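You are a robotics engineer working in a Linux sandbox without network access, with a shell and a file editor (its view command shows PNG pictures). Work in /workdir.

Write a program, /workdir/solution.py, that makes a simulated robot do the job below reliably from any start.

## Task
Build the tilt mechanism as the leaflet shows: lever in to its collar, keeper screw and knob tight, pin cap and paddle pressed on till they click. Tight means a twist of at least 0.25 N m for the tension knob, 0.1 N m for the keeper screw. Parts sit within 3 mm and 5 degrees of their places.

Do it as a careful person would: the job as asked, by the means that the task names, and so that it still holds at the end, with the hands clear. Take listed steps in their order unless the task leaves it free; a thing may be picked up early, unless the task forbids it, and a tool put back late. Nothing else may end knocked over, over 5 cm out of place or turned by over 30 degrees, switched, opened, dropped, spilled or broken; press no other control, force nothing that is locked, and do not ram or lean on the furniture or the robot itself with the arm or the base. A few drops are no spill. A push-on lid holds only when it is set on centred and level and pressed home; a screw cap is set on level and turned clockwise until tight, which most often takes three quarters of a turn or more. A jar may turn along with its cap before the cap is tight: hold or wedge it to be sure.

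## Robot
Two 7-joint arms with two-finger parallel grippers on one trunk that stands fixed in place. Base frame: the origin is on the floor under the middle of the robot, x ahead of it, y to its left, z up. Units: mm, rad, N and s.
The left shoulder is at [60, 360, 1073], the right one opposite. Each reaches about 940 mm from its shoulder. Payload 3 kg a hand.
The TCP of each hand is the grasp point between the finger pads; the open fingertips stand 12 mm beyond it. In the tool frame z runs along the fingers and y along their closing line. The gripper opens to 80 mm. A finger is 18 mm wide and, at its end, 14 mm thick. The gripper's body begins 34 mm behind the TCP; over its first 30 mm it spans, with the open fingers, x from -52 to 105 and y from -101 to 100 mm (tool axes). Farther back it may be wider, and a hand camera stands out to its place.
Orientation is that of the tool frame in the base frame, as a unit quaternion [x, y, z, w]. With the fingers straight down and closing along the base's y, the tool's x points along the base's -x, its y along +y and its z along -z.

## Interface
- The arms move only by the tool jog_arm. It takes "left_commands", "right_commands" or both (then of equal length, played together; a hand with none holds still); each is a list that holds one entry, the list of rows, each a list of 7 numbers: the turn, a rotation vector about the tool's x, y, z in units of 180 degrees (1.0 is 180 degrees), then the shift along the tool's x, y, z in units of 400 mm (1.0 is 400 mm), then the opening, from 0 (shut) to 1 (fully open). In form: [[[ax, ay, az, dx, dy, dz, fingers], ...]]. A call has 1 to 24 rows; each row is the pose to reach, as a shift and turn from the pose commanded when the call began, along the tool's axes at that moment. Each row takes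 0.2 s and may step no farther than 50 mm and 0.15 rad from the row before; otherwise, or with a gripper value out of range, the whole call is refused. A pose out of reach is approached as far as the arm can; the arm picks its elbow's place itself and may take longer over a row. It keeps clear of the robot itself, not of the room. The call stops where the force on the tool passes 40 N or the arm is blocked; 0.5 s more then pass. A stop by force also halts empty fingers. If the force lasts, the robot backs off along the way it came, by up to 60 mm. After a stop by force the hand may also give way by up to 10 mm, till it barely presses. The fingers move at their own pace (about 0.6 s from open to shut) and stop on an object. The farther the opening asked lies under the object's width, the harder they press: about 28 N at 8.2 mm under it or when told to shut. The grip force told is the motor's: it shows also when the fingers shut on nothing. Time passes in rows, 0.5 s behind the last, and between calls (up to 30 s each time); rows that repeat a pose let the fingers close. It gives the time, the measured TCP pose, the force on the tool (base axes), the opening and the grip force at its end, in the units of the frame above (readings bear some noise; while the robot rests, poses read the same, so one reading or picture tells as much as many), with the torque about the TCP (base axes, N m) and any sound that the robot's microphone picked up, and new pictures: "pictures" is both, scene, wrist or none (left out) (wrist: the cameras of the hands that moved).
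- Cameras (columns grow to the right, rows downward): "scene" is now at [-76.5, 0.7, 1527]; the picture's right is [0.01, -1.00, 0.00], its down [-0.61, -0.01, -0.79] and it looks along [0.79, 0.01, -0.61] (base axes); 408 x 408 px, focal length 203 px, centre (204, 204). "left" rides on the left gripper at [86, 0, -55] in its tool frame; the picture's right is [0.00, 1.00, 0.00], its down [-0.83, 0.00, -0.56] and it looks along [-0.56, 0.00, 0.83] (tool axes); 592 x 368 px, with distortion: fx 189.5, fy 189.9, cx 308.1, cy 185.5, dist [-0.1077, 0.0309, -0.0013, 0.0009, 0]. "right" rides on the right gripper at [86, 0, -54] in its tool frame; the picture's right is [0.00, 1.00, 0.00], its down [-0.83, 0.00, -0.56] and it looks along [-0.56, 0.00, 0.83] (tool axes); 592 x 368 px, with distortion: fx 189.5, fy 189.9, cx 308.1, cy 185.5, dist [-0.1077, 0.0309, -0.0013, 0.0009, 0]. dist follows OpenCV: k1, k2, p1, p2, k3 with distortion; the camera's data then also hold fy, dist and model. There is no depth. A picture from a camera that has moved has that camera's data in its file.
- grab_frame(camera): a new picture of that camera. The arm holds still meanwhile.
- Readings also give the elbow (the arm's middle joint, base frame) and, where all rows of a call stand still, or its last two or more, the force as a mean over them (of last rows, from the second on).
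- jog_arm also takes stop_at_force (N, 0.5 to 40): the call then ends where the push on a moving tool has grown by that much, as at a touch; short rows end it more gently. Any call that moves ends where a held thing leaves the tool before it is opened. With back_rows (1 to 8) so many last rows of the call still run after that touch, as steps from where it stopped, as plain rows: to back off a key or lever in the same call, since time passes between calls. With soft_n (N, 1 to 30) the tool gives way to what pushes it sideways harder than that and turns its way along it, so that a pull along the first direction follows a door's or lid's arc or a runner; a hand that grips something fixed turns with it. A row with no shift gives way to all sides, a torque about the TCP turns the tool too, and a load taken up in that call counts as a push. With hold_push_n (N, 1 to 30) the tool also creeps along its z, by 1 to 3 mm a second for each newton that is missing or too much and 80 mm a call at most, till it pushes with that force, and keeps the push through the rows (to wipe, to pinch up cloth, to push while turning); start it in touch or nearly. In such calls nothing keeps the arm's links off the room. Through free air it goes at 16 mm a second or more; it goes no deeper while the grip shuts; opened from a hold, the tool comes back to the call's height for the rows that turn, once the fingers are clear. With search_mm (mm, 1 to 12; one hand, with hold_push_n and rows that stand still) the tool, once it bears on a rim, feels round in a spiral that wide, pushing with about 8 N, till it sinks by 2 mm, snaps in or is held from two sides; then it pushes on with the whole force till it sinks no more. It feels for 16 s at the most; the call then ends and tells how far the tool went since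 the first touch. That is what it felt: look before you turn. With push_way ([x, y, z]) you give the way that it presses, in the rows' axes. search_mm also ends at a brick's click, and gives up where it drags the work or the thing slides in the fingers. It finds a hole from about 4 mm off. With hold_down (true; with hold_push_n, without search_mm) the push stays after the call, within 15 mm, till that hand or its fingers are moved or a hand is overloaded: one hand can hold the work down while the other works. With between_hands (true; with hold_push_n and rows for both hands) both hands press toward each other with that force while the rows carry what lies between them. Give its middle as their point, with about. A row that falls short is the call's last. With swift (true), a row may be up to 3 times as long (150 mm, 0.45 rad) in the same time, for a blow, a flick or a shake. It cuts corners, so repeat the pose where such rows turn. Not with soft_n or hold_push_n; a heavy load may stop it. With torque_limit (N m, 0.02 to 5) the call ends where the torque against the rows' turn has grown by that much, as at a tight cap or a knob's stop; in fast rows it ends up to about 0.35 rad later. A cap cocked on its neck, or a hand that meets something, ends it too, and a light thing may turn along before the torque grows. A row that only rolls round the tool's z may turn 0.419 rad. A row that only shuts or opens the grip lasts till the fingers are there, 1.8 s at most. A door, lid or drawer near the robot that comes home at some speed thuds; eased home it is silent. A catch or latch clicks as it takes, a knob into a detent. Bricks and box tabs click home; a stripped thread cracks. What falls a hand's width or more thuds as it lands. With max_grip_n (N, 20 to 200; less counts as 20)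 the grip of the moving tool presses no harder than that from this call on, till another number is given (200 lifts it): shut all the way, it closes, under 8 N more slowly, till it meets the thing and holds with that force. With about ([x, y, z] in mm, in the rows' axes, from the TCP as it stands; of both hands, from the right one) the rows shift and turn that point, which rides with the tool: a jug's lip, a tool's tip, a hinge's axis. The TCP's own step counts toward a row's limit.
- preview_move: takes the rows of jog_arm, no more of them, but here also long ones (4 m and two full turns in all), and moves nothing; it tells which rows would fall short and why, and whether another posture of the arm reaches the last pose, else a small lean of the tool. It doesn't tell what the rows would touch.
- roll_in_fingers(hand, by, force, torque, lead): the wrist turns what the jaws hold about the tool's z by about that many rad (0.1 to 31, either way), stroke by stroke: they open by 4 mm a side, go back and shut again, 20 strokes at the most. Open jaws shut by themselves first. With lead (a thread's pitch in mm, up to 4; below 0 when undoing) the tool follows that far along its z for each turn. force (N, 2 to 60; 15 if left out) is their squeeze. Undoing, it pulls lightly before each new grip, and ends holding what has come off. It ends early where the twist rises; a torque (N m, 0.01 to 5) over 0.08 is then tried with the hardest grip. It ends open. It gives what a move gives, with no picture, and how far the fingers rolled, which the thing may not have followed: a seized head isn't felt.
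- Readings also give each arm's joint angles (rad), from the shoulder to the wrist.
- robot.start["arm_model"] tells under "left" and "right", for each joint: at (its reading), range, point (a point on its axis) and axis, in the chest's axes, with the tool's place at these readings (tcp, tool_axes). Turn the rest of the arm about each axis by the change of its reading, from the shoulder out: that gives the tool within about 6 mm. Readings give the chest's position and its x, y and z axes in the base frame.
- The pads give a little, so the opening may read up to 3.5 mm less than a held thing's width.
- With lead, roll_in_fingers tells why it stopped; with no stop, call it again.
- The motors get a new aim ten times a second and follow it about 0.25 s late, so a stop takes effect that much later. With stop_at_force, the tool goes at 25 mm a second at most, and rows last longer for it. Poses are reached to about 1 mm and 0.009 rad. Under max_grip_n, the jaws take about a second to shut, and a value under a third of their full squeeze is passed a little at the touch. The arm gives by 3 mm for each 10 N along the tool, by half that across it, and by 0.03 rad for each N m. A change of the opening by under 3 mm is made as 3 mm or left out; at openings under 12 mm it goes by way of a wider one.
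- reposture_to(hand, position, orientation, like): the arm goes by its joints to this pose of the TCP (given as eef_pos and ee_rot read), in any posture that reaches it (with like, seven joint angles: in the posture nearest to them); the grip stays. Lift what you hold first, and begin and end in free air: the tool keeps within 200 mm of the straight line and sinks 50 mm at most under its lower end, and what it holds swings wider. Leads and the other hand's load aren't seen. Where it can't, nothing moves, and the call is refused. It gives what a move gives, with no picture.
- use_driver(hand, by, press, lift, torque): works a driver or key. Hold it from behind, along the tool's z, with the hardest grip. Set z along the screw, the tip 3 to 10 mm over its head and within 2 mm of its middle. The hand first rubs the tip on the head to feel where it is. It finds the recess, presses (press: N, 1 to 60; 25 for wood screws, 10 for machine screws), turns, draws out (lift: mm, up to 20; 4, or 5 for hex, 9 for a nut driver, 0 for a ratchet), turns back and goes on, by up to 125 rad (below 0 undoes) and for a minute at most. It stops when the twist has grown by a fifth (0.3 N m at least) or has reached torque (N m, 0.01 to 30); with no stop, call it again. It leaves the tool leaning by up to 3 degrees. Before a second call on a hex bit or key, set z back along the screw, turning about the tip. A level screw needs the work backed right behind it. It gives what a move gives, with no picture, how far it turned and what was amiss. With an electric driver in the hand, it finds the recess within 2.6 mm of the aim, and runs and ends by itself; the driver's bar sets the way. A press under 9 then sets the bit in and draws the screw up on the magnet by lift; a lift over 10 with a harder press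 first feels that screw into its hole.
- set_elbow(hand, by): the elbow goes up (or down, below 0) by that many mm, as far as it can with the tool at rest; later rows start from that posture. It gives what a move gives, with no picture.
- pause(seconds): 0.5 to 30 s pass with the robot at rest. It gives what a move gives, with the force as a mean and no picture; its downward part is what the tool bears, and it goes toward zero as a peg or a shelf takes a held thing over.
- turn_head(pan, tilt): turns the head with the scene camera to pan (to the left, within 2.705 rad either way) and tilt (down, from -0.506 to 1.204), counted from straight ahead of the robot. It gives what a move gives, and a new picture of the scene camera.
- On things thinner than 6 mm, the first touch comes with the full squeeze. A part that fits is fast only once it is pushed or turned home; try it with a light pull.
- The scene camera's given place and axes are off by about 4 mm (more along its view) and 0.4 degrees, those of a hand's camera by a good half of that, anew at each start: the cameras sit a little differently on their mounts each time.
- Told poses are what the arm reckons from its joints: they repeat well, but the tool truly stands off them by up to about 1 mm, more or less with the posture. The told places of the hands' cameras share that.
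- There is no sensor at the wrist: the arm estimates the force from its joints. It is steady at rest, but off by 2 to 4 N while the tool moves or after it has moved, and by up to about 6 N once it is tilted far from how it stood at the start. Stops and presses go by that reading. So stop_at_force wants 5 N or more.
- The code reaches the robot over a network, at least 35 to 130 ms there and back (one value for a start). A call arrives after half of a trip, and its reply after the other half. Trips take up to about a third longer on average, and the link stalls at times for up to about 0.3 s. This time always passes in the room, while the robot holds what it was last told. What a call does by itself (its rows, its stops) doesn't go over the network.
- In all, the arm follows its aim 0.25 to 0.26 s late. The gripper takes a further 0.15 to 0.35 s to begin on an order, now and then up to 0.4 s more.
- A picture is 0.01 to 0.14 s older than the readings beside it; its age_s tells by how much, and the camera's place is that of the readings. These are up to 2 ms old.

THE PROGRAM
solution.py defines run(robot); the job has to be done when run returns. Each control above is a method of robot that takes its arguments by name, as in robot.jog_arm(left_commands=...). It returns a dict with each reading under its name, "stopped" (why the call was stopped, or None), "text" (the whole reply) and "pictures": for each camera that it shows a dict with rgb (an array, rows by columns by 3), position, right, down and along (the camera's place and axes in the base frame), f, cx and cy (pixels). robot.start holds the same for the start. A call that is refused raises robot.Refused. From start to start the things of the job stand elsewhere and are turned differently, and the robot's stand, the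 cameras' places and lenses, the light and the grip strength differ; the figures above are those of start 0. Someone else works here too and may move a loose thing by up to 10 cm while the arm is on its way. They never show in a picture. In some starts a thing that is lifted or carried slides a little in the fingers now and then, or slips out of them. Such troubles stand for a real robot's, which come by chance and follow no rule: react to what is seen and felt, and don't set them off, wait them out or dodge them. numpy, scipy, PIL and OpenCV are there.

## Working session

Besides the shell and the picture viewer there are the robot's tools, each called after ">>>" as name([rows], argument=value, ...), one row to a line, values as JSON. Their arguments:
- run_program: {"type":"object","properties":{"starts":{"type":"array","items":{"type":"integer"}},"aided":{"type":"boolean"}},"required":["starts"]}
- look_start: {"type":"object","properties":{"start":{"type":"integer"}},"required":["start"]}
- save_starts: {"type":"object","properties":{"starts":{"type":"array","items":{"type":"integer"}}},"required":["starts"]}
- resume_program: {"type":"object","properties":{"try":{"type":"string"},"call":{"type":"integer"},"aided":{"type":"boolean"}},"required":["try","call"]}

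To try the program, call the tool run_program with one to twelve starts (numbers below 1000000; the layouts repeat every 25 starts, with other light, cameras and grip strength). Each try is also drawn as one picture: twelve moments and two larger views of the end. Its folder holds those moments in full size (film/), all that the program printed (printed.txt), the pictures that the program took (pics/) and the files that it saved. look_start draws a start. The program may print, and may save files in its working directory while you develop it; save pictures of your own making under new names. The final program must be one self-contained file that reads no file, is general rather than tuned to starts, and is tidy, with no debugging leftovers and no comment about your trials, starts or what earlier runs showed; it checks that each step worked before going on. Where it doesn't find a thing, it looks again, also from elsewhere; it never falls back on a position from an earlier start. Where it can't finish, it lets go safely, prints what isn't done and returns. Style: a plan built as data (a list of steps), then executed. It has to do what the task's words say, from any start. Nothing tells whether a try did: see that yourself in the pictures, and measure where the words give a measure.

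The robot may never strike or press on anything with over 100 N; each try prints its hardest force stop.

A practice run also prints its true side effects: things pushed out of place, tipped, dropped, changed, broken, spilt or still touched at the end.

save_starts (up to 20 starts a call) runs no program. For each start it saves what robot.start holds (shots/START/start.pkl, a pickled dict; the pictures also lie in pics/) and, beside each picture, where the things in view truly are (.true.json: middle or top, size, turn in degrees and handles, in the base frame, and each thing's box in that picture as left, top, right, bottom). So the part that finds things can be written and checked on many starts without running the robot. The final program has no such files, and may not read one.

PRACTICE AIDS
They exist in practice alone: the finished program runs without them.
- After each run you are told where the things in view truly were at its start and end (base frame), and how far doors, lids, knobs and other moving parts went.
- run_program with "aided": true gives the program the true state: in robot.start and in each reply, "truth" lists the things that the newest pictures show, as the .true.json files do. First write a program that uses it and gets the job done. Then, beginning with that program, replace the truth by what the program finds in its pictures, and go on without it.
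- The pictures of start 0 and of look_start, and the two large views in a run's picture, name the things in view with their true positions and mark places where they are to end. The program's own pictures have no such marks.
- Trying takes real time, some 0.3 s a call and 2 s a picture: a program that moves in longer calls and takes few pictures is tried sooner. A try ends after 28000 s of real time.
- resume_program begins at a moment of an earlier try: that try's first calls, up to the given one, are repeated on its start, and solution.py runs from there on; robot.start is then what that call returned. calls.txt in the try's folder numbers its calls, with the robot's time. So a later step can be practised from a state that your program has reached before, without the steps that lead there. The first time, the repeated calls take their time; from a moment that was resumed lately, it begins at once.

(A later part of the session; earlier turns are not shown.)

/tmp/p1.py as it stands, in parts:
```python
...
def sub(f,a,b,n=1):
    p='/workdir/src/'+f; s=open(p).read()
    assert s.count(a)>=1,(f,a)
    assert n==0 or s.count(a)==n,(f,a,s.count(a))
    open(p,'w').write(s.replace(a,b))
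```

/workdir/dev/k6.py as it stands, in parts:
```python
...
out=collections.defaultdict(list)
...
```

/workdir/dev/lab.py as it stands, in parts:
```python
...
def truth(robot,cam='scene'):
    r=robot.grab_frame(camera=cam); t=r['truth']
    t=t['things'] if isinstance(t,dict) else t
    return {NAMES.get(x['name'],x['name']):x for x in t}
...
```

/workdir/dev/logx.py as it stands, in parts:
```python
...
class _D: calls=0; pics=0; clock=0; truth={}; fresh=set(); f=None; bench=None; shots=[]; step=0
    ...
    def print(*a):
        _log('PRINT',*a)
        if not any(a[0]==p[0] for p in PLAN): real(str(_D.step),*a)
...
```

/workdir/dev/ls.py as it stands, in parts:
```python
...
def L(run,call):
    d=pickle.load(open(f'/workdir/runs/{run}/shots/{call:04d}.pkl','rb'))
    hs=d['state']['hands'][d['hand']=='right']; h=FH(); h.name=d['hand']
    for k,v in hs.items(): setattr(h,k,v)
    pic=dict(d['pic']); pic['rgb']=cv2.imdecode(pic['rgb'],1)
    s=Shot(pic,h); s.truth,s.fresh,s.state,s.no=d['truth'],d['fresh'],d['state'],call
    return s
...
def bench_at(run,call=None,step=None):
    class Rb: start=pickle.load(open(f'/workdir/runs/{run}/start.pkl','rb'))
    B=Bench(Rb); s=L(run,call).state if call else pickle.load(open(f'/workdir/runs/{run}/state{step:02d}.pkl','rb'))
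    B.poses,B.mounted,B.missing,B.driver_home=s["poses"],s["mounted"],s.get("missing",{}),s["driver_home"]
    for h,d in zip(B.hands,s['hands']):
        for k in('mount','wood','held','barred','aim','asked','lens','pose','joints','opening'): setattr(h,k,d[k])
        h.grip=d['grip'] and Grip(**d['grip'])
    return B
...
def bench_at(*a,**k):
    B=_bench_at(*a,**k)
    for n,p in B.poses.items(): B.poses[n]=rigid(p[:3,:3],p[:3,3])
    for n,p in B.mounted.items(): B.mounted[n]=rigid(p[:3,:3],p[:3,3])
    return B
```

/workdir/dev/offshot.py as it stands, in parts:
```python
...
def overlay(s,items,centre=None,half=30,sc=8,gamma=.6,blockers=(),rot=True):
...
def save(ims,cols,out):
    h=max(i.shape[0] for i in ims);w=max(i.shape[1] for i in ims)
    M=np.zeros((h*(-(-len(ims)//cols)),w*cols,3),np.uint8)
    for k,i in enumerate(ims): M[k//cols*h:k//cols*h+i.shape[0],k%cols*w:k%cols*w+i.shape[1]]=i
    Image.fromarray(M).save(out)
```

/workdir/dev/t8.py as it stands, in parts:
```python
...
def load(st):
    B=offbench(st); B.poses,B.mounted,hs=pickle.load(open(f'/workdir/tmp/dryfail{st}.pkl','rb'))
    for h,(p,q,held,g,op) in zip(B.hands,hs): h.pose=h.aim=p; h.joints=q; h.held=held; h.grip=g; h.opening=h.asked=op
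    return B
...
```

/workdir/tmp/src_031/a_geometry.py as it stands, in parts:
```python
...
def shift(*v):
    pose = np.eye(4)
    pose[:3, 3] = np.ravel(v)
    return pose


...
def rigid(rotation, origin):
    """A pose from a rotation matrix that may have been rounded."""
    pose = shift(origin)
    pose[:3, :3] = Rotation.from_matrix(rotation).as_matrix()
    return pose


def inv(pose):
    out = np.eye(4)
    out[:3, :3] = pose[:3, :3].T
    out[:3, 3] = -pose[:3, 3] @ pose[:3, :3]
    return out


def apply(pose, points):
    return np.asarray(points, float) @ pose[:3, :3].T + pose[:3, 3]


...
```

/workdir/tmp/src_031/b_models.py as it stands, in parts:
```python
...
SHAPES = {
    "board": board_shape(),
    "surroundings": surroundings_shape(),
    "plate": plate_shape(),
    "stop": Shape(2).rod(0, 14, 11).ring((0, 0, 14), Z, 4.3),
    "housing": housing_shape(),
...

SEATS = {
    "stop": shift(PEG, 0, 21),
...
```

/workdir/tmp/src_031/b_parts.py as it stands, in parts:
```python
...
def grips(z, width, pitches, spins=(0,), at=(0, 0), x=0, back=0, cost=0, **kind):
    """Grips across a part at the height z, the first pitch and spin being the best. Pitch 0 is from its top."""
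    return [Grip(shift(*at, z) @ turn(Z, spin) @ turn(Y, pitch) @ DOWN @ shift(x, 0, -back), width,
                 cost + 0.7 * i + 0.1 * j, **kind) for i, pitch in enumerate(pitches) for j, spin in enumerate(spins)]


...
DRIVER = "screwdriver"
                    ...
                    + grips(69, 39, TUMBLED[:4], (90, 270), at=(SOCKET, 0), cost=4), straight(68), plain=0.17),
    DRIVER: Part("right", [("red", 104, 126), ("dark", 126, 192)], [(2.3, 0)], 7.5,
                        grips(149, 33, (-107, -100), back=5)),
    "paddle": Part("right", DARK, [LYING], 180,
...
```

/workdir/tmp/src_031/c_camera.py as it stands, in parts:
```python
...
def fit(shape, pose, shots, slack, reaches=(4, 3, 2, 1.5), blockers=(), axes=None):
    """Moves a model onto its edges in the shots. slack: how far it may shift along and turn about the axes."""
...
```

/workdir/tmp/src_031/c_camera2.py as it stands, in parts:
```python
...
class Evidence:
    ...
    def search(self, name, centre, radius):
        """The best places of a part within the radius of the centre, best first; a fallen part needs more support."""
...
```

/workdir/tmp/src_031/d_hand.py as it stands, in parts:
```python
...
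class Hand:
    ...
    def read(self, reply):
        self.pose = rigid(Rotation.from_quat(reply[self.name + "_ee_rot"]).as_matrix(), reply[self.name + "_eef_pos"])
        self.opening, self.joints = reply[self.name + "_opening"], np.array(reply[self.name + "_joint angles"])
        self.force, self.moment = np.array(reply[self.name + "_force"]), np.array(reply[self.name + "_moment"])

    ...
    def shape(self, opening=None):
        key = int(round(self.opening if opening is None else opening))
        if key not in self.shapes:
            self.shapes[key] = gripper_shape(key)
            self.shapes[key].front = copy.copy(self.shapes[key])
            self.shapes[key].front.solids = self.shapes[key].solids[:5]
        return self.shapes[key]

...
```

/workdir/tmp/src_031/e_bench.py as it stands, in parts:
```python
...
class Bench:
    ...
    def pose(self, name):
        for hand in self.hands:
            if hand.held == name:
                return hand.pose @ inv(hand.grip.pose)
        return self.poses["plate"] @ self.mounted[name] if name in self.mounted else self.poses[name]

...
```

```bash
cd /workdir && for s in 0 2 5 6 7; do echo == $s; grep -E "hand_over|pick_driver>pick" runs/031_start$s/log.txt | grep -E "FIT|LOOK|LOAD|fingers" | sed -E 's/ q \[[^]]*\]//' | cut -c1-190 | head -9;  grep -E "FIT hand_over" runs/031_start$s/log.txt | head -1; done; cat dev/offshot.py | head -40
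```

```text
== 0
 404  946.6 r jog_ {right: 3} p [817.1, -280.5, 891.5] z [0.0, -0.0, -1.0] F [-0.3, 0.9, 1.3] op 44.8   drive_screw>take_driver>pick_driver>pick>pick>travel>fingers
 407  950.4 r LOOK drive_screw>take_driver>pick_driver>pick>pick
 410  956.4 r jog_ {right: 3} p [836.3, -206.1, 769.8] z [0.02, 0.33, -0.94] F [-0.2, 0.0, 0.9] op 32.9   drive_screw>take_driver>pick_driver>pick>pick>fingers
 413  961.2 r LOOK drive_screw>take_driver>hand_over
 414  963.0 l jog_ {left: 3} p [469.0, 418.7, 1039.8] z [0.0, 0.0, -1.0] F [-0.2, -0.2, -0.5] op 45.8   drive_screw>take_driver>hand_over>travel>fingers
 416  966.6 l LOOK drive_screw>take_driver>hand_over
 416  966.6   FIT hand_over screwdriver shots [413, 416] sup 0.32 n 188 moved [0.7, -0.9, -0.1] turned [1.1, -0.1, 0.1] err[0.3, -0.7, -1.8] tilt 35
 418  971.2 l jog_ {left: 3} p [621.4, 14.2, 1027.8] z [0.01, -0.79, -0.61] F [1.5, 2.1, -1.0] op 29.0   drive_screw>take_driver>hand_over>fingers
 419  973.2 r jog_ {right: 3} p [620.2, -16.0, 1013.6] z [0.0, 0.81, -0.59] F [1.4, 0.3, -0.3] op 45.8   drive_screw>take_driver>hand_over>let_go>fingers
 416  966.6   FIT hand_over screwdriver shots [413, 416] sup 0.32 n 188 moved [0.7, -0.9, -0.1] turned [1.1, -0.1, 0.1] err[0.3, -0.7, -1.8] tilt 35
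== 2
 372  888.7 r jog_ {right: 3} p [816.5, -200.4, 882.6] z [0.1, 0.17, -0.98] F [-1.6, 0.5, -0.2] op 44.6   drive_screw>take_driver>pick_driver>pick>pick>travel>fingers
 375  893.1 r LOOK drive_screw>take_driver>pick_driver>pick>pick
 378  899.2 r jog_ {right: 3} p [846.4, -106.9, 769.2] z [0.13, 0.33, -0.94] F [-2.6, -0.7, -1.0] op 33.1   drive_screw>take_driver>pick_driver>pick>pick>fingers
 381  904.2 r LOOK drive_screw>take_driver>hand_over
 382  906.0 l jog_ {left: 3} p [470.5, 421.1, 1038.6] z [0.0, -0.0, -1.0] F [-0.4, 2.3, -1.0] op 46.1   drive_screw>take_driver>hand_over>travel>fingers
 384  909.5 l LOOK drive_screw>take_driver>hand_over
 384  909.5   FIT hand_over screwdriver shots [381, 384] sup 0.22 n 176 moved [0.1, 1.5, 0.1] turned [0.5, 0.3, -0.2] err[-1.9, 0.3, -1.6] tilt 36
 386  913.9 l jog_ {left: 3} p [620.2, 15.7, 1027.8] z [-0.0, -0.8, -0.6] F [-0.7, 2.3, 0.9] op 30.7   drive_screw>take_driver>hand_over>fingers
 387  915.5 r jog_ {right: 3} p [619.7, -15.5, 1011.8] z [0.0, 0.81, -0.59] F [-1.2, -0.7, -1.2] op 46.1   drive_screw>take_driver>hand_over>let_go>fingers
 384  909.5   FIT hand_over screwdriver shots [381, 384] sup 0.22 n 176 moved [0.1, 1.5, 0.1] turned [0.5, 0.3, -0.2] err[-1.9, 0.3, -1.6] tilt 36
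== 5
 448 1041.2 r jog_ {right: 3} p [822.9, -289.5, 890.7] z [-0.0, -0.0, -1.0] F [-0.7, 0.7, -1.4] op 44.5   drive_screw>take_driver>pick_driver>pick>pick>travel>fingers
 451 1045.2 r LOOK drive_screw>take_driver>pick_driver>pick>pick
 454 1051.3 r jog_ {right: 3} p [839.7, -214.5, 770.1] z [0.01, 0.33, -0.94] F [1.5, 0.0, 0.6] op 32.8   drive_screw>take_driver>pick_driver>pick>pick>fingers
 457 1056.2 r LOOK drive_screw>take_driver>hand_over
 458 1057.9 l jog_ {left: 3} p [470.3, 420.7, 1039.1] z [0.0, -0.0, -1.0] F [0.4, -2.6, 0.4] op 45.9   drive_screw>take_driver>hand_over>travel>fingers
 460 1061.3 l LOOK drive_screw>take_driver>hand_over
 460 1061.3   FIT hand_over screwdriver shots [457, 460] sup 0.29 n 199 moved [-0.4, 1.0, 0.3] turned [0.5, 0.2, -0.2] err[-1.5, -0.1, -1.2] tilt 35
 462 1065.8 l jog_ {left: 3} p [619.9, 15.0, 1029.5] z [-0.01, -0.79, -0.61] F [2.5, 1.5, -1.7] op 29.1   drive_screw>take_driver>hand_over>fingers
 463 1067.4 r jog_ {right: 3} p [620.1, -14.6, 1013.1] z [-0.0, 0.81, -0.59] F [0.3, -0.6, -0.5] op 45.6   drive_screw>take_driver>hand_over>let_go>fingers
 460 1061.3   FIT hand_over screwdriver shots [457, 460] sup 0.29 n 199 moved [-0.4, 1.0, 0.3] turned [0.5, 0.2, -0.2] err[-1.5, -0.1, -1.2] tilt 35
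== 6
 431 1015.9 r jog_ {right: 3} p [829.0, -238.1, 890.2] z [0.0, 0.0, -1.0] F [-2.7, -1.0, -0.9] op 44.6   drive_screw>take_driver>pick_driver>pick>pick>travel>fingers
 434 1019.9 r LOOK drive_screw>take_driver>pick_driver>pick>pick
 437 1025.7 r jog_ {right: 3} p [835.2, -155.7, 769.9] z [0.14, 0.33, -0.93] F [1.4, -0.5, -2.1] op 33.1   drive_screw>take_driver>pick_driver>pick>pick>fingers
 440 1030.4 r LOOK drive_screw>take_driver>hand_over
 441 1032.2 l jog_ {left: 3} p [470.4, 421.1, 1039.2] z [-0.01, 0.0, -1.0] F [-1.6, -0.7, 1.4] op 46.1   drive_screw>take_driver>hand_over>travel>fingers
 443 1036.4 l LOOK drive_screw>take_driver>hand_over
 443 1036.4   FIT hand_over screwdriver shots [440, 443] sup 0.12 n 194 moved [-0.3, 0.3, 0.5] turned [-0.1, -0.2, 0.2] err[-1.7, 0.8, -1.4] tilt 36
 445 1041.6 l jog_ {left: 3} p [618.8, 13.8, 1028.5] z [-0.01, -0.8, -0.6] F [-1.3, 2.6, -1.5] op 30.7   drive_screw>take_driver>hand_over>fingers
 446 1043.2 r jog_ {right: 3} p [620.2, -15.1, 1013.0] z [0.0, 0.81, -0.59] F [0.9, 0.8, 0.4] op 46.3   drive_screw>take_driver>hand_over>let_go>fingers
 443 1036.4   FIT hand_over screwdriver shots [440, 443] sup 0.12 n 194 moved [-0.3, 0.3, 0.5] turned [-0.1, -0.2, 0.2] err[-1.7, 0.8, -1.4] tilt 36
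== 7
 457 1050.3 r jog_ {right: 3} p [813.4, -280.7, 891.3] z [0.0, -0.0, -1.0] F [-0.6, -1.4, 1.2] op 45.0   drive_screw>take_driver>pick_driver>pick>pick>travel>fingers
 460 1054.3 r LOOK drive_screw>take_driver>pick_driver>pick>pick
 463 1060.1 r jog_ {right: 3} p [833.5, -206.6, 769.8] z [0.01, 0.33, -0.94] F [0.5, -2.2, 0.6] op 32.5   drive_screw>take_driver>pick_driver>pick>pick>fingers
 466 1065.0 r LOOK drive_screw>take_driver>hand_over
 467 1066.7 l jog_ {left: 3} p [470.5, 420.4, 1039.9] z [-0.0, -0.0, -1.0] F [0.4, -0.7, -0.6] op 46.0   drive_screw>take_driver>hand_over>travel>fingers
 469 1071.0 l LOOK drive_screw>take_driver>hand_over
 469 1071.0   FIT hand_over screwdriver shots [466, 469] sup 0.30 n 182 moved [0.2, -0.8, -0.4] turned [0.1, -0.2, 0.3] err[-2.8, -2.5, -2.9] tilt 35
 471 1076.5 l jog_ {left: 3} p [619.7, 13.4, 1027.1] z [0.0, -0.8, -0.6] F [2.5, 0.2, -1.8] op 29.1   drive_screw>take_driver>hand_over>fingers
 472 1078.1 r jog_ {right: 3} p [619.9, -15.1, 1011.4] z [0.0, 0.81, -0.59] F [0.0, -3.5, 1.5] op 46.3   drive_screw>take_driver>hand_over>let_go>fingers
 469 1071.0   FIT hand_over screwdriver shots [466, 469] sup 0.30 n 182 moved [0.2, -0.8, -0.4] turned [0.1, -0.2, 0.3] err[-2.8, -2.5, -2.9] tilt 35
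"""load saved pictures as Shots: exec after off.py"""
from PIL import Image, ImageDraw
class FakeHand:
    shapes={}
    shape=Hand.shape
def loadshot(path,mount=None,opening=80):
    path=path.replace('.png','').replace('.json','')
    d=json.load(open(path+'.json')); d['rgb']=np.array(Image.open(path+'.png').convert('RGB'))
    h=FakeHand(); h.mount=np.zeros(6) if mount is None else mount; h.opening=opening
    c=shift(d['position']); c[:3,:3]=Rotation.from_matrix(np.column_stack([d['right'],d['down'],d['along']])).as_matrix()
    lens=shift(86,0,-54.5); lens[:3,:3]=Rotation.from_matrix(np.array([[0,1,0],[-.829,0,-.559],[-.559,0,.829]]).T).as_matrix()
    h.pose=c@inv(lens)
    return Shot(d,h)
def overlay(s,items,centre=None,half=30,sc=8,gamma=.6,blockers=(),rot=True):
    if centre is None: x0=y0=0; H,W=s.rgb.shape[:2]
    else:
        c=s.project(np.array([centre],float))[0]; x0,y0=int(c[0])-half,int(c[1])-half; H=W=2*half
    M=np.array([[sc,0,-(x0-.5)*sc-.5],[0,sc,-(y0-.5)*sc-.5]],float)
    im=cv2.warpAffine((255*(s.rgb/255)**gamma).astype(np.uint8),M,(int(W*sc),int(H*sc)),flags=cv2.INTER_CUBIC)
    for k,(sh,p) in enumerate(items):
        _,px,_=s.outline(sh,p,blockers)
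        for q in np.clip(np.nan_to_num(px@M[:,:2].T+M[:,2]),-9999,9999): cv2.circle(im,(int(round(q[0])),int(round(q[1]))),1 if sc>3 else 0,[(0,255,0),(255,0,255),(0,255,255),(255,255,0)][k%4],-1)
    return im[::-1,::-1].copy() if rot else im
def save(ims,cols,out):
    h=max(i.shape[0] for i in ims);w=max(i.shape[1] for i in ims)
    M=np.zeros((h*(-(-len(ims)//cols)),w*cols,3),np.uint8)
    for k,i in enumerate(ims): M[k//cols*h:k//cols*h+i.shape[0],k%cols*w:k%cols*w+i.shape[1]]=i
    Image.fromarray(M).save(out)
```

```bash
cd /workdir && cat > /tmp/v1.py <<'EOF'
exec(open('/workdir/dev/ls.py').read())
ims=[]
for run,cs in (('031_start0',(413,416)),('031_start5',(457,460)),('031_start6',(440,443))):
    for c in cs:
        s=L(run,c); B=bench_at(run,c); p=B.pose(DRIVER)
        ims.append(overlay(s,[(SHAPES[DRIVER],p)],apply(p,(0,0,90)),half=80,sc=3,gamma=.7))
        print(run,c,s.truth[DRIVER]['tilt'],s.truth[DRIVER]['centre'],apply(p,SHAPES[DRIVER].middle))
save([ims[i] for i in (0,2,4,1,3,5)],3,'tmp/v1.png')
EOF
OMP_NUM_THREADS=1 python3 /tmp/v1.py
```

```text
031_start0 413 35 [621.0, -48.0, 982.0] [620.6 -49.3 981. ]
031_start0 416 35 [621.0, -48.0, 982.0] [620.6 -47.8 980.3]
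031_start5 457 35 [621.0, -49.0, 983.0] [619.1 -49.5 980.5]
031_start5 460 35 [621.0, -48.0, 983.0] [619.9 -49.1 981.5]
031_start6 440 36 [621.0, -49.0, 983.0] [620.9 -48.4 981.2]
031_start6 443 36 [621.0, -49.0, 983.0] [619.5 -48.5 981.1]
```

View /workdir/tmp/v1.png

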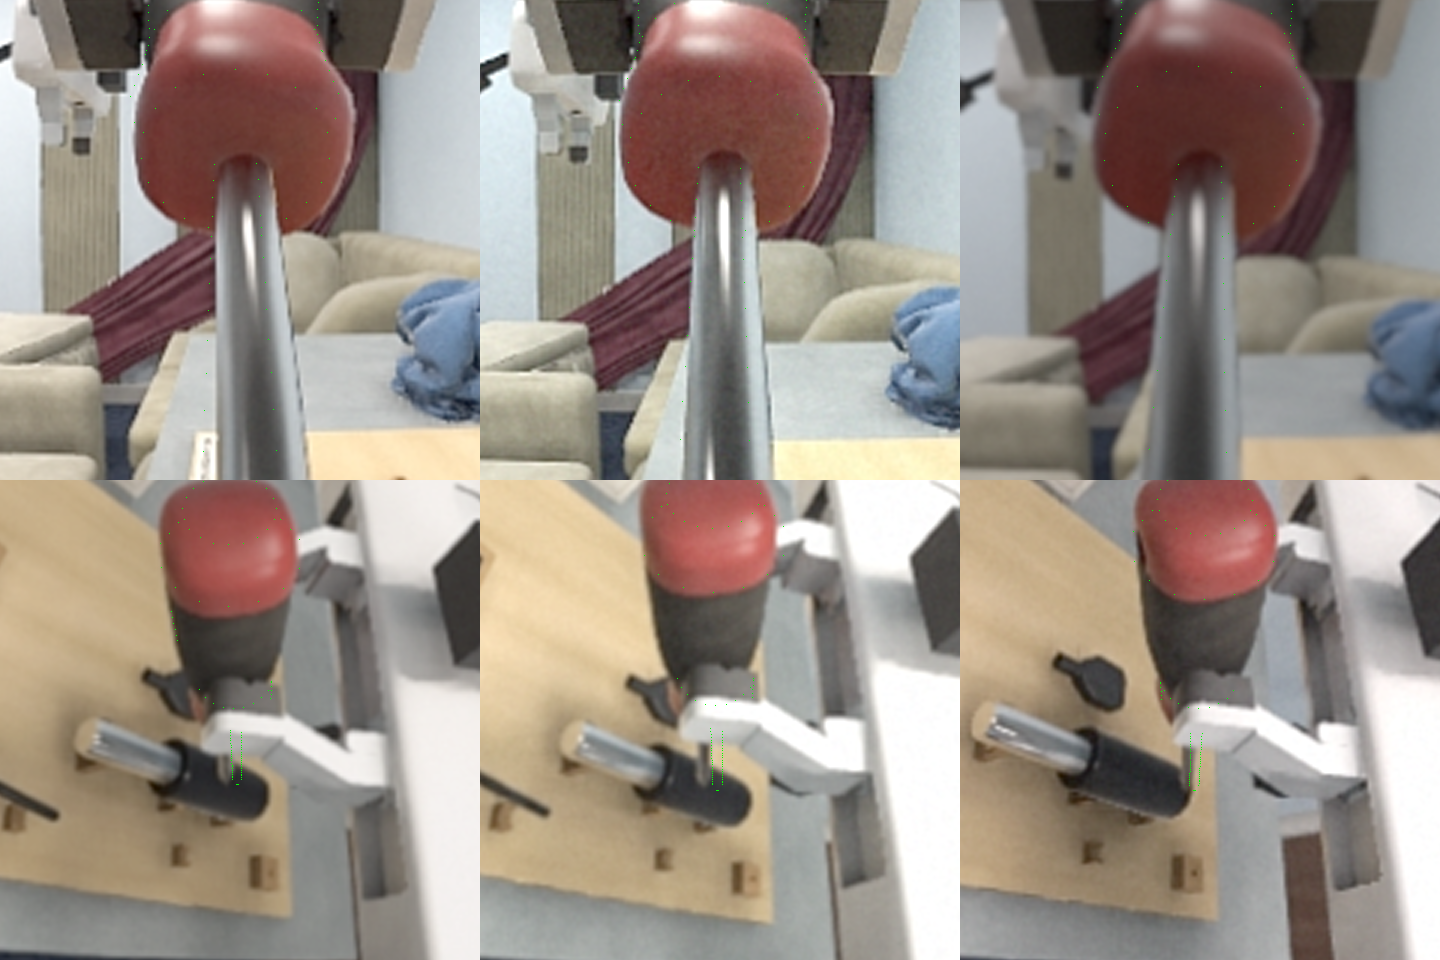

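```bash
cd /workdir && cat > /tmp/v2.py <<'EOF'
exec(open('/workdir/dev/ls.py').read())
ims=[]
for f in sorted(glob.glob('/workdir/runs/03[01]_start*/log.txt')):
    run=f.split('/')[-2]; txt=open(f).read()
    m=re.search(r'FIT hand_over screwdriver shots \[(\d+), (\d+)\]',txt)
    if not m: continue
    a,c=int(m[1]),int(m[2]); s=L(run,c); g=L(run,a); B=bench_at(run,c); p=B.pose(DRIVER)
    s.blockers.append((B.right.shape(),B.right.pose))
    old=fit(SHAPES[DRIVER],p,[g,s],(1.5,1.5,1.5,1,1,1)).pose
    ax=shift(apply(p,(0,0,180)))@rigid(s.tool[:3,:3],(0,0,0))
    F=fit(SHAPES[DRIVER],p,[s],(.3,3,.3,2,.2,.2),(6,4,3,2,1.5),axes=ax); new=F.pose
    rel=lambda P,z:(apply(inv(s.tool),apply(P,(0,0,z))))
    d=lambda z:(rel(new,z)-rel(old,z))[1]
    tip=re.search(r'TIP (\[.*?\]) op ([\d.]+)',txt)
    print(run,'sup %.2f'%F.support,'new-prior end %.1f tip %.1f'%((rel(new,180)-rel(p,180))[1],(rel(new,0)-rel(p,0))[1]),'new-old: end %.1f giver %.1f tip %.1f'%(d(180),d(149),d(0)),tip and tip.groups())
    if run[:3]=='031': ims.append(overlay(s,[(SHAPES[DRIVER],new)],apply(p,(0,0,140)),half=56,sc=4,gamma=.7))
save(ims[:6],3,'tmp/v1.png')
EOF
OMP_NUM_THREADS=1 python3 /tmp/v2.py; grep -n "def turned" -A22 src/a_geometry.py
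```

```text
030_start0 sup 0.31 new-prior end 0.8 tip 0.3 new-old: end 1.9 giver 1.4 tip -0.6 None
030_start1 sup 0.29 new-prior end -0.5 tip 0.7 new-old: end 0.4 giver 0.3 tip -0.1 None
030_start10 sup 0.22 new-prior end -0.8 tip -0.6 new-old: end -0.2 giver -0.2 tip -0.2 None
030_start11 sup 0.24 new-prior end 0.9 tip 0.1 new-old: end 0.7 giver 0.6 tip -0.2 None
030_start2 sup 0.29 new-prior end 0.3 tip 2.0 new-old: end 0.3 giver 0.3 tip 0.1 None
030_start3 sup 0.36 new-prior end -1.0 tip 3.5 new-old: end 0.6 giver 0.5 tip 0.2 None
030_start5 sup 0.29 new-prior end -1.6 tip 0.9 new-old: end -0.6 giver -0.5 tip 0.3 None
030_start6 sup 0.30 new-prior end -1.0 tip -2.0 new-old: end -0.4 giver -1.2 tip -5.4 None
030_start7 sup 0.20 new-prior end 0.3 tip 1.2 new-old: end 0.2 giver 0.2 tip 0.2 None
030_start8 sup 0.30 new-prior end -0.4 tip 0.3 new-old: end -0.3 giver -0.2 tip 0.1 None
030_start9 sup 0.30 new-prior end 0.8 tip -0.3 new-old: end 1.6 giver 1.3 tip -0.2 None
031_start0 sup 0.24 new-prior end -0.4 tip 1.3 new-old: end 1.4 giver 1.2 tip -0.2 ('[-0.5, 6.5, 179.3]', '29.0')
031_start1 sup 0.30 new-prior end -0.0 tip 0.5 new-old: end 0.6 giver 0.5 tip -0.2 ('[-1.8, 5.5, 178.5]', '30.4')
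031_start2 sup 0.28 new-prior end 0.5 tip 1.9 new-old: end 0.4 giver 0.4 tip 0.1 ('[-1.8, 6.8, 178.6]', '30.7')
031_start5 sup 0.31 new-prior end -1.4 tip 1.6 new-old: end -1.0 giver -0.8 tip 0.4 ('[-4.8, 13.0, 180.6]', '29.1')
031_start6 sup 0.50 new-prior end -0.1 tip 3.7 new-old: end -0.1 giver 0.6 tip 4.1 ('[-2.2, 6.2, 180.3]', '30.7')
031_start7 sup 0.18 new-prior end 0.8 tip -0.6 new-old: end 1.1 giver 0.8 tip -0.5 ('[-4.5, 4.8, 176.9]', '29.1')
031_start9 sup 0.30 new-prior end -0.4 tip 0.0 new-old: end -0.1 giver -0.1 tip 0.0 ('[-2.2, 5.8, 176.0]', '30.7')
204:    def turned(self, *profile):
205-        """A solid of revolution about z through the given (height, radius) pairs."""
206-        profile = [(profile[0][0], 0), *profile, (profile[-1][0], 0)]
207-        for before, (z0, r0), (z1, r1), after in zip(profile, profile[1:], profile[2:], profile[3:]):
208-            if z1 > z0:
209-                self.rod(z0, z1, r0, r1, rims=(before[0] == z0 and before[1] < r0, after[0] == z1 and after[1] < r1))
210-        return self
211-
212-    def edges(self, eye):
213-        """The edge points and their tangents that are seen from eye."""
214-        points, tangents = [self.points], [self.tangents]
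215-        for a, b, r0, r1 in self.rods:
216-            n = int((b[2] - a[2]) / self.step + 0.4)
217-            toward = (eye - a) * (1, 1, 0)
218-            c = min(r0 / max(norm(toward), 1e-6), 1)
219-            share = ((np.arange(n) + 0.5) / max(n, 1))[:, None]
220-            for side in (1, -1):
221-                out = unit(toward) * c + side * np.cross(Z, unit(toward)) * np.sqrt(1 - c * c)
222-                points.append(a + (b - a) * share + out * (r0 + (r1 - r0) * share))
223-                tangents.append(np.tile(unit(b - a + out * (r1 - r0)), (n, 1)))
224-        points, tangents = np.vstack(points), np.vstack(tangents)
225-        seen = ~self.hides(points, eye, -0.2)
226-        return points[seen], tangents[seen]
```

View /workdir/tmp/v1.png

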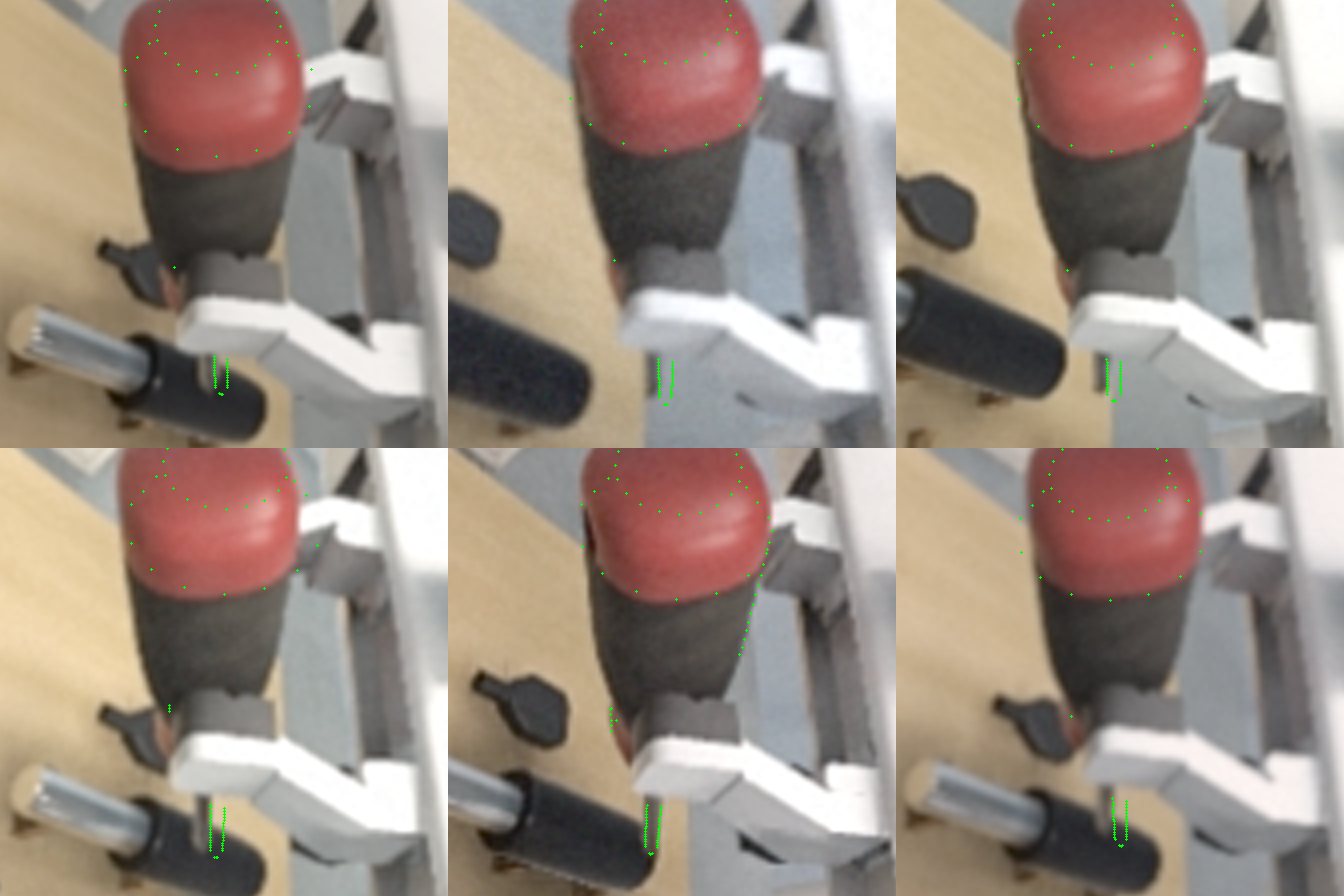

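```bash
cd /workdir && cat > /tmp/e4.py <<'EOF'
exec(open('/tmp/p1.py').read())
sub('b_models.py','''SEATS = {''','''SHAPES["screwdriver"].corners[:, 0] *= 0.8  # its handle is flatter than it is wide

SEATS = {''')
sub('b_parts.py','''[(2.3, 0)], 7.5,
                        grips(149''','''[(4, 0)], 7.5,
                 grips(149''')
EOF
python3 /tmp/e4.py; sed -n 120,203p src/a_geometry.py | grep -n -E "corners|cached|def " ; n=$(grep -n "TROUBLE" runs/031_start8/log.txt | sed -n 2p | cut -d: -f1); sed -n "$((n-14)),$((n+12))p" runs/031_start8/log.txt | cut -c1-210
```

```text
4:    def __init__(self, step=3.0):
7:        self.points = self.tangents = self.cloud = self.corners = np.zeros((0, 3))
10:    def middle(self):
11:        return (self.corners.min(0) + self.corners.max(0)) / 2
14:    def size(self):
15:        return np.ptp(self.corners, axis=0)
17:    def between(self, low, high):
20:    def _edge(self, points, tangents):
25:    def line(self, a, b):
30:    def loop(self, corners):
31:        for i in range(len(corners)):
32:            self.line(corners[i - 1], corners[i])
35:    def ring(self, centre, axis, radius):
41:    def _solid(self, low, high, normals):
43:        corners = np.vstack([low, high])
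44:        self.solids.append((normals, (corners @ normals.T).max(0)))
45:        self.corners = np.vstack([self.corners, corners])
55:    def prism(self, outline, low, high, axes=(0, 1, 2), edges=True):
67:    def box(self, x, y, z, edges=True):
70:    def rod(self, low, high, radius, top=None, at=(0, 0), rims=(True, True), edges=True):
 412  956.1 r jog_ {right: 24} p [716.2, -109.4, 874.9] z [0.58, 0.05, -0.82] F [-1.7, -0.9, 1.6] op 9.6 q [-1.9, -1.0, 2.2, 1.8, 1.4, 0.3, -1.4]   set_screw>mount>bring>approach>travel>follow
 413  961.2 r jog_ {right: 22} p [601.7, 121.5, 875.8] z [0.97, 0.09, -0.24] F [-3.5, -1.3, 3.4] op 9.6 q [-1.5, -1.4, 2.3, 1.5, 1.8, -0.5, -3.5]   set_screw>mount>bring>approach>travel>follow
 414  963.5 r jog_ {right: 3, saf: np.float64(14.534826728426726)} p [602.1, 121.5, 832.9] z [0.97, 0.09, -0.24] F [-3.3, -1.6, 4.4] op 9.6 q [-1.6, -1.5, 2.3, 1.4, 1.8, -0.5, -3.5]   set_screw>mount>bring>appr
 415  963.5 r LOOK set_screw>mount>insert>insert>take_aim
 415  963.5   LOAD screw moved [-1.5, 0.1, 0.0] err[-1.7, 1.0, 1.2] tilt 5
 415  963.5   FIT fit_plate plate shots [415] sup 0.54 n 360 moved [-0.8, 0.1, -0.2] turned [-0.0, 0.0, -0.3] err[-0.5, 0.3, -0.2] dyaw 0.1 tilt 0
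 416  964.4 r jog_ {right: 1, saf: 6} p [602.7, 122.8, 833.2] z [0.97, 0.09, -0.24] F [-3.8, -2.0, 3.3] op 9.6 q [-1.6, -1.5, 2.3, 1.4, 1.8, -0.5, -3.5]   set_screw>mount>insert>insert>feel
 417  967.4 r jog_ {right: 17, saf: 6} p [602.3, 122.4, 825.8] z [0.97, 0.09, -0.24] F [-2.1, -1.4, 2.5] op 9.6 q [-1.6, -1.5, 2.3, 1.4, 1.8, -0.5, -3.5] STOP:stopped in row 12 (right hand): the force on the to
 418  968.2 r jog_ {right: 1} p [602.4, 122.4, 829.7] z [0.97, 0.09, -0.24] F [-1.8, -1.3, 2.5] op 9.6 q [-1.6, -1.5, 2.3, 1.4, 1.8, -0.5, -3.5]   set_screw>mount>insert>insert
 419  971.5 r jog_ {right: 14, saf: 6} p [602.4, 122.6, 824.1] z [0.97, 0.09, -0.24] F [-2.4, 0.5, 4.1] op 9.6 q [-1.6, -1.5, 2.3, 1.4, 1.8, -0.5, -3.5] STOP:stopped in row 14 (right hand): the force on the too
 419  971.5   INSERTED screw True in seat frame [-0.0, -0.1, 8.0]
 420  973.1 r jog_ {right: 3} p [603.1, 122.4, 823.8] z [0.97, 0.09, -0.24] F [-2.5, -1.8, 2.9] op 17.8 q [-1.6, -1.5, 2.3, 1.3, 1.8, -0.5, -3.5]   set_screw>mount>let_go>fingers
 421  975.5 r jog_ {right: 9, saf: 12} p [559.7, 118.4, 834.6] z [0.97, 0.09, -0.24] F [-2.8, -2.6, 2.9] op 17.8 q [-1.4, -1.5, 2.3, 1.5, 1.8, -0.5, -3.4]   set_screw>mount>let_go>feel
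 422  980.8 r jog_ {right: 24} p [558.9, 117.0, 1022.5] z [0.97, 0.1, -0.23] F [-3.3, -2.6, 2.0] op 17.8 q [-1.4, -1.0, 2.3, 1.8, 1.6, -0.6, -3.7]   set_screw>mount>check_seat>check_seat>views>view>travel>follo
 422  980.8 TROUBLE the right hand did not get through: out of reach set_screw>mount>check_seat>check_seat>views>view>travel>follow
 422  980.8   SEAT screw True true-in-plate [-75.0, -46.7, 70.0] want [-75.3, -45.5, 54.3]
 422  980.8 PRINT   trouble: the right hand did not get through: out of reach
 422  980.8 PRINT set the keeper screw in its hole
 422  980.8 ==== STEP -1 resume cpu 67
 423  982.7 r jog_ {right: 24} p [559.3, 115.7, 1040.6] z [0.97, 0.11, -0.24] F [-3.5, -1.9, 2.9] op 17.8 q [-1.4, -0.9, 2.3, 1.8, 1.6, -0.6, -3.7]   resume>check_seat>check_seat>views>view>travel>follow
 423  982.7 TROUBLE the right hand did not get through: out of reach resume>check_seat>check_seat>views>view>travel>follow
 423  982.7   SEAT keeper True true-in-plate [-57.9, -45.8, 59.0] want [-59.2, -45.5, 57.8]
 423  982.7 PRINT   trouble: the right hand did not get through: out of reach
 423  982.7 PRINT set the keeper screw in its hole
 423  982.7 ==== STEP -1 resume cpu 68
 424  984.5 r jog_ {right: 24} p [558.8, 113.0, 1059.8] z [0.97, 0.12, -0.22] F [-2.7, -1.5, 2.7] op 17.8 q [-1.4, -0.9, 2.3, 1.8, 1.5, -0.6, -3.7]   resume>check_seat>check_seat>views>view>travel>follow
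 424  984.5 TROUBLE the right hand did not get through: out of reach resume>check_seat>check_seat>views>view>travel>follow
```

```bash
cd /workdir && python3 - <<'EOF'
import pickle,numpy as np
s=pickle.load(open('/workdir/shots/0/start.pkl','rb'))
for n in('left','right'): print(np.round(s['arm_model'][n]['range'],2).tolist())
EOF
grep -E "^ (39[0-9]|40[0-9]|41[0-3]) .* r jog" runs/031_start8/log.txt | sed -E 's/F \[[^]]*\]//; s/set_screw>mount>//; s/\{[^}]*\}//' | cut -c1-170; for s in 0 1 2 5 6 7 9; do grep -E "set_screw>mount>let_go>fingers" runs/031_start$s/log.txt | sed -E 's/F \[[^]]*\]//; s/set_screw>mount>//; s/\{[^}]*\}//' | cut -c1-170; done; grep -h -B1 "TROUBLE.*out of reach" runs/030*/log.txt | grep jog |  sed -E 's/F \[[^]]*\]//; s/\{[^}]*\}//' | cut -c1-200
```

```text
[[-2.86, 2.86], [-1.73, 1.73], [-2.86, 2.86], [0.1, 3.04], [-2.86, 2.86], [-0.58, 3.12], [-3.65, 2.08]]
[[-2.86, 2.86], [-1.73, 1.73], [-2.86, 2.86], [0.1, 3.04], [-2.86, 2.86], [-0.58, 3.12], [-3.65, 2.08]]
 390  910.5 r jog_  p [637.9, 117.2, 825.5] z [0.02, 0.17, -0.98]  op 25.4 q [-2.0, -1.0, 2.5, 1.4, 0.9, 0.9, -1.2]   mount>insert>insert>feel
 391  911.5 r jog_  p [637.3, 117.0, 824.3] z [0.03, 0.17, -0.98]  op 25.4 q [-2.0, -1.0, 2.5, 1.4, 0.9, 0.9, -1.2]   mount>insert>insert>feel
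 392  914.0 r jog_  p [637.4, 116.8, 825.5] z [0.03, 0.18, -0.98]  op 33.3 q [-2.0, -1.0, 2.5, 1.4, 0.9, 0.9, -1.2]   mount>let_go>fingers
 393  916.4 r jog_  p [636.6, 109.4, 865.9] z [0.03, 0.18, -0.98]  op 33.3 q [-2.0, -0.9, 2.4, 1.4, 0.9, 0.9, -1.2]   mount>let_go>feel
 394  918.7 r jog_  p [626.1, 121.3, 875.7] z [-0.0, -0.0, -1.0]  op 33.3 q [-1.9, -1.1, 2.3, 1.3, 0.8, 1.2, -0.4]   mount>check_seat>check_seat>views>view>travel>follow
 395  920.8 r jog_  p [626.5, 121.6, 875.5] z [0.0, -0.0, -1.0]  op 79.5 q [-1.9, -1.1, 2.3, 1.3, 0.8, 1.2, -0.4]   mount>check_seat>check_seat>views>view>travel>fingers
 397  924.8 r jog_  p [786.5, -259.0, 850.2] z [-0.0, 0.0, -1.0]  op 79.5 q [-2.5, -1.0, 2.3, 1.3, 0.8, 1.1, -2.3]   crew>mount>bring>fetch>locate>confirm>confirm>views>v
 398  927.2 r jog_  p [786.4, -258.5, 803.5] z [-0.0, 0.0, -1.0]  op 79.5 q [-2.5, -1.1, 2.4, 1.3, 0.8, 1.0, -2.3]   crew>mount>bring>fetch>locate>confirm>confirm>views>v
 400  930.7 r jog_  p [848.6, -268.6, 850.0] z [0.09, 0.17, -0.98]  op 79.5 q [-2.6, -1.2, 2.3, 1.0, 1.0, 1.2, -1.3]   crew>mount>bring>fetch>locate>confirm>confirm>views
 401  932.7 r jog_  p [848.8, -269.0, 814.9] z [0.09, 0.16, -0.98]  op 79.5 q [-2.6, -1.3, 2.3, 1.0, 1.1, 1.1, -1.4]   crew>mount>bring>fetch>locate>confirm>confirm>views
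 403  935.5 r jog_  p [876.1, -317.3, 815.7] z [0.19, -0.0, -0.98]  op 79.5 q [-2.6, -1.4, 2.2, 0.9, 1.1, 1.1, -0.3]   crew>mount>bring>fetch>locate>confirm>confirm>views
 405  940.0 r jog_  p [876.3, -318.3, 815.4] z [0.19, -0.0, -0.98]  op 22.1 q [-2.6, -1.4, 2.2, 0.9, 1.1, 1.1, -0.3]   bring>fetch>pick>pick>travel>fingers
 406  942.5 r jog_  p [818.8, -307.6, 813.2] z [0.0, 0.0, -1.0]  op 22.1 q [-2.5, -1.3, 2.1, 1.1, 1.1, 1.3, 0.7]   bring>fetch>pick>pick>travel>follow
 408  945.2 r jog_  p [815.4, -308.3, 770.2] z [-0.0, -0.0, -1.0]  op 22.1 q [-2.5, -1.4, 2.1, 1.1, 1.2, 1.2, 0.7]   bring>fetch>pick>pick>feel
 409  946.6 r jog_  p [815.7, -308.8, 762.5] z [-0.0, -0.0, -1.0]  op 22.1 q [-2.5, -1.4, 2.1, 1.1, 1.2, 1.2, 0.7]   bring>fetch>pick>pick>feel
 410  948.2 r jog_  p [815.8, -308.7, 762.6] z [-0.0, -0.0, -1.0]  op 9.6 q [-2.5, -1.4, 2.1, 1.1, 1.2, 1.2, 0.7]   bring>fetch>pick>pick>fingers
 411  950.0 r jog_  p [815.6, -309.0, 787.4] z [-0.0, -0.0, -1.0]  op 9.6 q [-2.5, -1.4, 2.1, 1.1, 1.1, 1.2, 0.7]   bring>fetch>pick>pick
 412  956.1 r jog_  p [716.2, -109.4, 874.9] z [0.58, 0.05, -0.82]  op 9.6 q [-1.9, -1.0, 2.2, 1.8, 1.4, 0.3, -1.4]   bring>approach>travel>follow
 413  961.2 r jog_  p [601.7, 121.5, 875.8] z [0.97, 0.09, -0.24]  op 9.6 q [-1.5, -1.4, 2.3, 1.5, 1.8, -0.5, -3.5]   bring>approach>travel>follow
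 392  925.2 r jog_  p [603.3, 24.2, 823.4] z [0.97, 0.09, -0.24]  op 17.8 q [0.5, 0.7, 0.3, 2.0, -2.4, 1.1, -0.4]   let_go>fingers
 439  991.4 r jog_  p [600.7, 141.5, 824.9] z [0.97, 0.08, -0.24]  op 17.7 q [0.7, 0.8, 0.2, 1.7, -2.2, 1.0, -0.6]   let_go>fingers
 360  867.2 r jog_  p [609.9, 120.2, 822.8] z [0.96, 0.11, -0.24]  op 17.5 q [1.0, 0.8, -0.2, 1.7, -2.1, 0.9, -0.4]   let_go>fingers
 436 1019.2 r jog_  p [609.7, 14.2, 823.4] z [0.97, 0.08, -0.24]  op 17.6 q [0.8, 0.7, -0.0, 2.0, -2.4, 1.0, -0.3]   let_go>fingers
 419  992.8 r jog_  p [603.1, 74.0, 823.9] z [0.97, 0.09, -0.24]  op 17.8 q [1.9, 1.7, -1.2, 2.0, 0.4, -0.3, -1.7]   let_go>fingers
 445 1028.3 r jog_  p [601.8, 22.2, 826.3] z [0.97, 0.09, -0.24]  op 17.7 q [0.6, 0.7, 0.2, 2.1, -2.4, 1.1, -0.4]   let_go>fingers
 434 1003.6 r jog_  p [603.8, 68.9, 824.6] z [0.97, 0.1, -0.24]  op 17.5 q [-0.0, 1.0, 0.9, 2.0, -2.6, 1.4, -0.8]   let_go>fingers
 579 1280.2 r jog_  p [650.5, 55.1, 934.9] z [0.0, -0.0, -1.0]  op 0.0 q [0.6, 0.7, 0.0, 1.4, -0.0, 1.0, 0.6]   mount>bring>sight_plate>views>view>travel>follow
 383  915.7 r jog_  p [601.4, 70.4, 844.0] z [0.96, 0.08, -0.26]  op 9.6 q [-1.3, -1.7, 1.9, 1.5, 2.9, -0.2, 2.0]   mount>bring>approach>travel>follow
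```

```bash
cd /workdir && cat > /tmp/q3.py <<'EOF'
import re,glob,sys
for f in sorted(glob.glob('/workdir/runs/%s_start*/log.txt'%sys.argv[1])):
    q={'l':None,'r':None}; out={'l':[],'r':[]}; flips=[]
    for l in open(f):
        m=re.search(r' ([lr]) (jog_|roll|use_|repo).* q \[(.*?)\]',l)
        if m:
            n=[float(x) for x in m[3].split(',')]
            if q[m[1]] and abs(q[m[1]][2])<1.5<=abs(n[2]): flips.append((l.split()[0],m[1],q[m[1]],n,l.split()[-1][-50:]))
            q[m[1]]=n
        if '==== STEP' in l and q['l'] and q['r']:
            for h in 'lr': out[h].append(q[h][2])
    print(f.split('/')[-2],'L',' '.join('%.1f'%x for x in out['l'][:20]).replace('0.','.'),'| R',' '.join('%.1f'%x for x in out['r'][:20]).replace('0.','.'))
    for x in flips[:2]: print('    ',x)
EOF
python3 /tmp/q3.py 031
```

```text
031_start0 L .1 .3 .6 .2 .1 .2 -.1 .2 -.1 -.0 .3 .0 .0 .0 .5 .4 .4 .4 | R .0 .0 .5 .5 .5 .5 .6 .4 .4 .4 .4 .6 .7 .8 2.3 .7 .5 .8
     ('420', 'r', [-0.8, 1.1, 1.4, 2.1, -0.3, 0.5, -1.1], [-0.9, 1.1, 1.5, 2.1, -0.3, 0.5, -1.1], 'drive_screw>take_driver>hand_over>let_go>feel')
031_start1 L .0 .2 .6 .3 -.1 -.2 .1 .1 -.0 -.0 .1 -.0 .4 .1 .1 .1 .3 .3 .2 .2 | R -.1 -.1 -.2 -.2 -.2 -.2 -.2 -.2 .4 .2 .2 .2 .2 .4 .5 .6 2.3 .7 .3 .7
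     ('467', 'r', [-0.8, 1.1, 1.4, 2.1, -0.3, 0.5, -1.1], [-0.9, 1.1, 1.5, 2.1, -0.3, 0.5, -1.1], 'drive_screw>take_driver>hand_over>let_go>feel')
031_start10 L .0 .5 .1 .5 .3 .3 .1 .4 .1 .2 .3 .0 .0 .0 .0 .0 .0 .0 .0 .0 | R .0 .1 .6 .6 .6 .6 .6 .5 .5 .5 .5 .7 1.0 1.0 .9 .9 .6 -1.1 .3 .1
031_start11 L .0 .4 .8 .7 .7 2.2 2.2 2.1 2.1 2.1 2.1 2.1 2.1 2.1 | R .0 .1 .6 .1 .1 -.1 -.1 -.3 -.3 -.5 -.5 -.7 -.7 -.7
     ('242', 'l', [-0.0, 1.3, 0.9, 1.1, -0.8, 0.8, -0.3], [-2.2, 0.7, 2.2, 2.5, -0.6, 1.1, 0.3], 'mount>bring>fetch>locate>view>park>travel>follow')
     ('306', 'l', [-0.1, 1.3, 1.0, 1.1, -0.9, 0.8, -0.3], [-2.2, 0.7, 2.1, 2.5, -0.7, 1.2, 0.4], 'mount>bring>fetch>locate>view>park>travel>follow')
031_start2 L .1 .3 .6 .3 .2 .2 -.0 .3 -.1 -.0 .4 .1 .1 .1 -.1 -.1 -.0 -.1 -.0 -.1 | R -.1 -.1 .5 .5 .5 .5 .4 .1 .1 .1 .1 .2 .5 .4 2.3 2.4 2.4 2.4 2.4 2.4
     ('389', 'r', [-0.9, 0.8, 1.4, 2.1, 0.1, 0.5, -1.4], [-1.0, 0.8, 1.5, 2.1, 0.1, 0.6, -1.4], 'drive_screw>take_driver>hand_over')
031_start3 L .0 .3 -.1 .4 -.1 -.1 .2 .2 .5 .5 .8 .8 2.2 2.2 2.2 | R -.0 -.0 .4 .4 .4 .4 .0 .0 -.1 -.1 -.3 -.3 -.4 -.4 -.4
     ('325', 'l', [-0.6, 1.1, 0.8, 1.1, -0.7, 1.2, -0.2], [-2.3, 0.6, 2.2, 2.5, -0.6, 1.1, 0.3], 'mount>bring>fetch>locate>view>park>travel>follow')
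031_start4 L .0 .1 .1 .4 .8 .1 .1 .4 .3 -.0 -.0 .2 .1 .3 .1 .1 .4 .1 .1 .1 | R -.0 -.0 -.0 -.0 .6 .6 .6 .6 .6 .6 .6 .6 .7 .8 .8 .8 .8 2.1 2.2 1.8
     ('359', 'r', [-0.9, -0.5, 0.8, 2.5, 0.4, 1.0, -0.5], [-2.0, -1.1, 2.3, 0.9, 0.7, 1.3, 0.5], 'mount>bring>sight_plate>views>view>travel>follow')
031_start5 L .0 .5 .2 .6 .5 .4 .2 .5 .2 .3 .3 .0 .0 .0 -.0 -.2 -.0 -.2 -.0 -.2 | R -.0 -.0 .4 .4 .4 .4 .7 .5 .5 .5 .5 .7 .8 .5 2.3 2.4 2.4 2.4 2.4 2.4
     ('465', 'r', [-0.9, 0.8, 1.4, 2.1, 0.2, 0.5, -1.4], [-1.0, 0.8, 1.5, 2.1, 0.2, 0.6, -1.4], 'drive_screw>take_driver>hand_over')
031_start6 L .0 .3 -.1 .2 .1 .1 -.1 -.1 .1 -.0 .4 .1 .1 .1 .6 .4 .4 .4 | R -.0 -.0 .4 .4 .4 .4 .6 .4 .4 .4 .4 .6 .7 -.9 -.4 -.7 -.8 -.6
031_start7 L .0 .3 .6 .2 .1 .1 -.1 .2 -.1 -.0 .3 .0 .0 .0 .0 .0 .5 .4 .4 .4 | R .0 .0 .5 .5 .5 .5 .7 .7 .7 .7 .7 .8 .8 .9 .1 .7 2.3 .6 .7 .7
     ('473', 'r', [-0.8, 1.0, 1.4, 2.1, -0.2, 0.4, -1.2], [-0.9, 1.0, 1.5, 2.1, -0.2, 0.5, -1.2], 'drive_screw>take_driver>hand_over>let_go>feel')
031_start8 L .1 .5 .5 .3 .7 .3 .2 .2 .0 .3 -.1 -.0 .4 .1 .1 .1 .1 .1 .1 .1 | R -.0 -.0 -.0 -.0 .6 .6 .6 .6 .8 .7 .7 .7 .7 2.1 2.3 2.3 2.3 2.3 2.3 2.2
     ('349', 'r', [-0.9, -0.5, 0.7, 2.5, 0.4, 1.0, -0.5], [-2.0, -1.1, 2.4, 1.0, 0.7, 1.3, 0.5], 'mount>bring>sight_plate>views>view>travel>follow')
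031_start9 L .0 .3 .6 .2 .1 .2 -.1 .2 .6 .6 .3 -.1 -.1 .0 .4 .1 .1 .1 .3 .3 | R -.1 -.1 .3 .3 .3 .3 .7 .5 .5 .5 .5 .5 .5 .5 .5 .7 .8 1.5 2.1 1.0
     ('437', 'r', [-0.3, 1.4, 1.4, 1.6, -1.6, 1.4, 0.3], [-0.2, 1.5, 1.5, 1.4, -1.4, 1.5, 0.5], 'unt>check_seat>check_seat>views>view>travel>follow')
     ('454', 'r', [-0.4, 1.5, 1.1, 1.1, -1.0, 0.9, -1.1], [-0.8, 1.4, 1.5, 2.0, -0.8, 0.6, -0.8], 'drive_screw>take_driver>hand_over>travel>follow')
```

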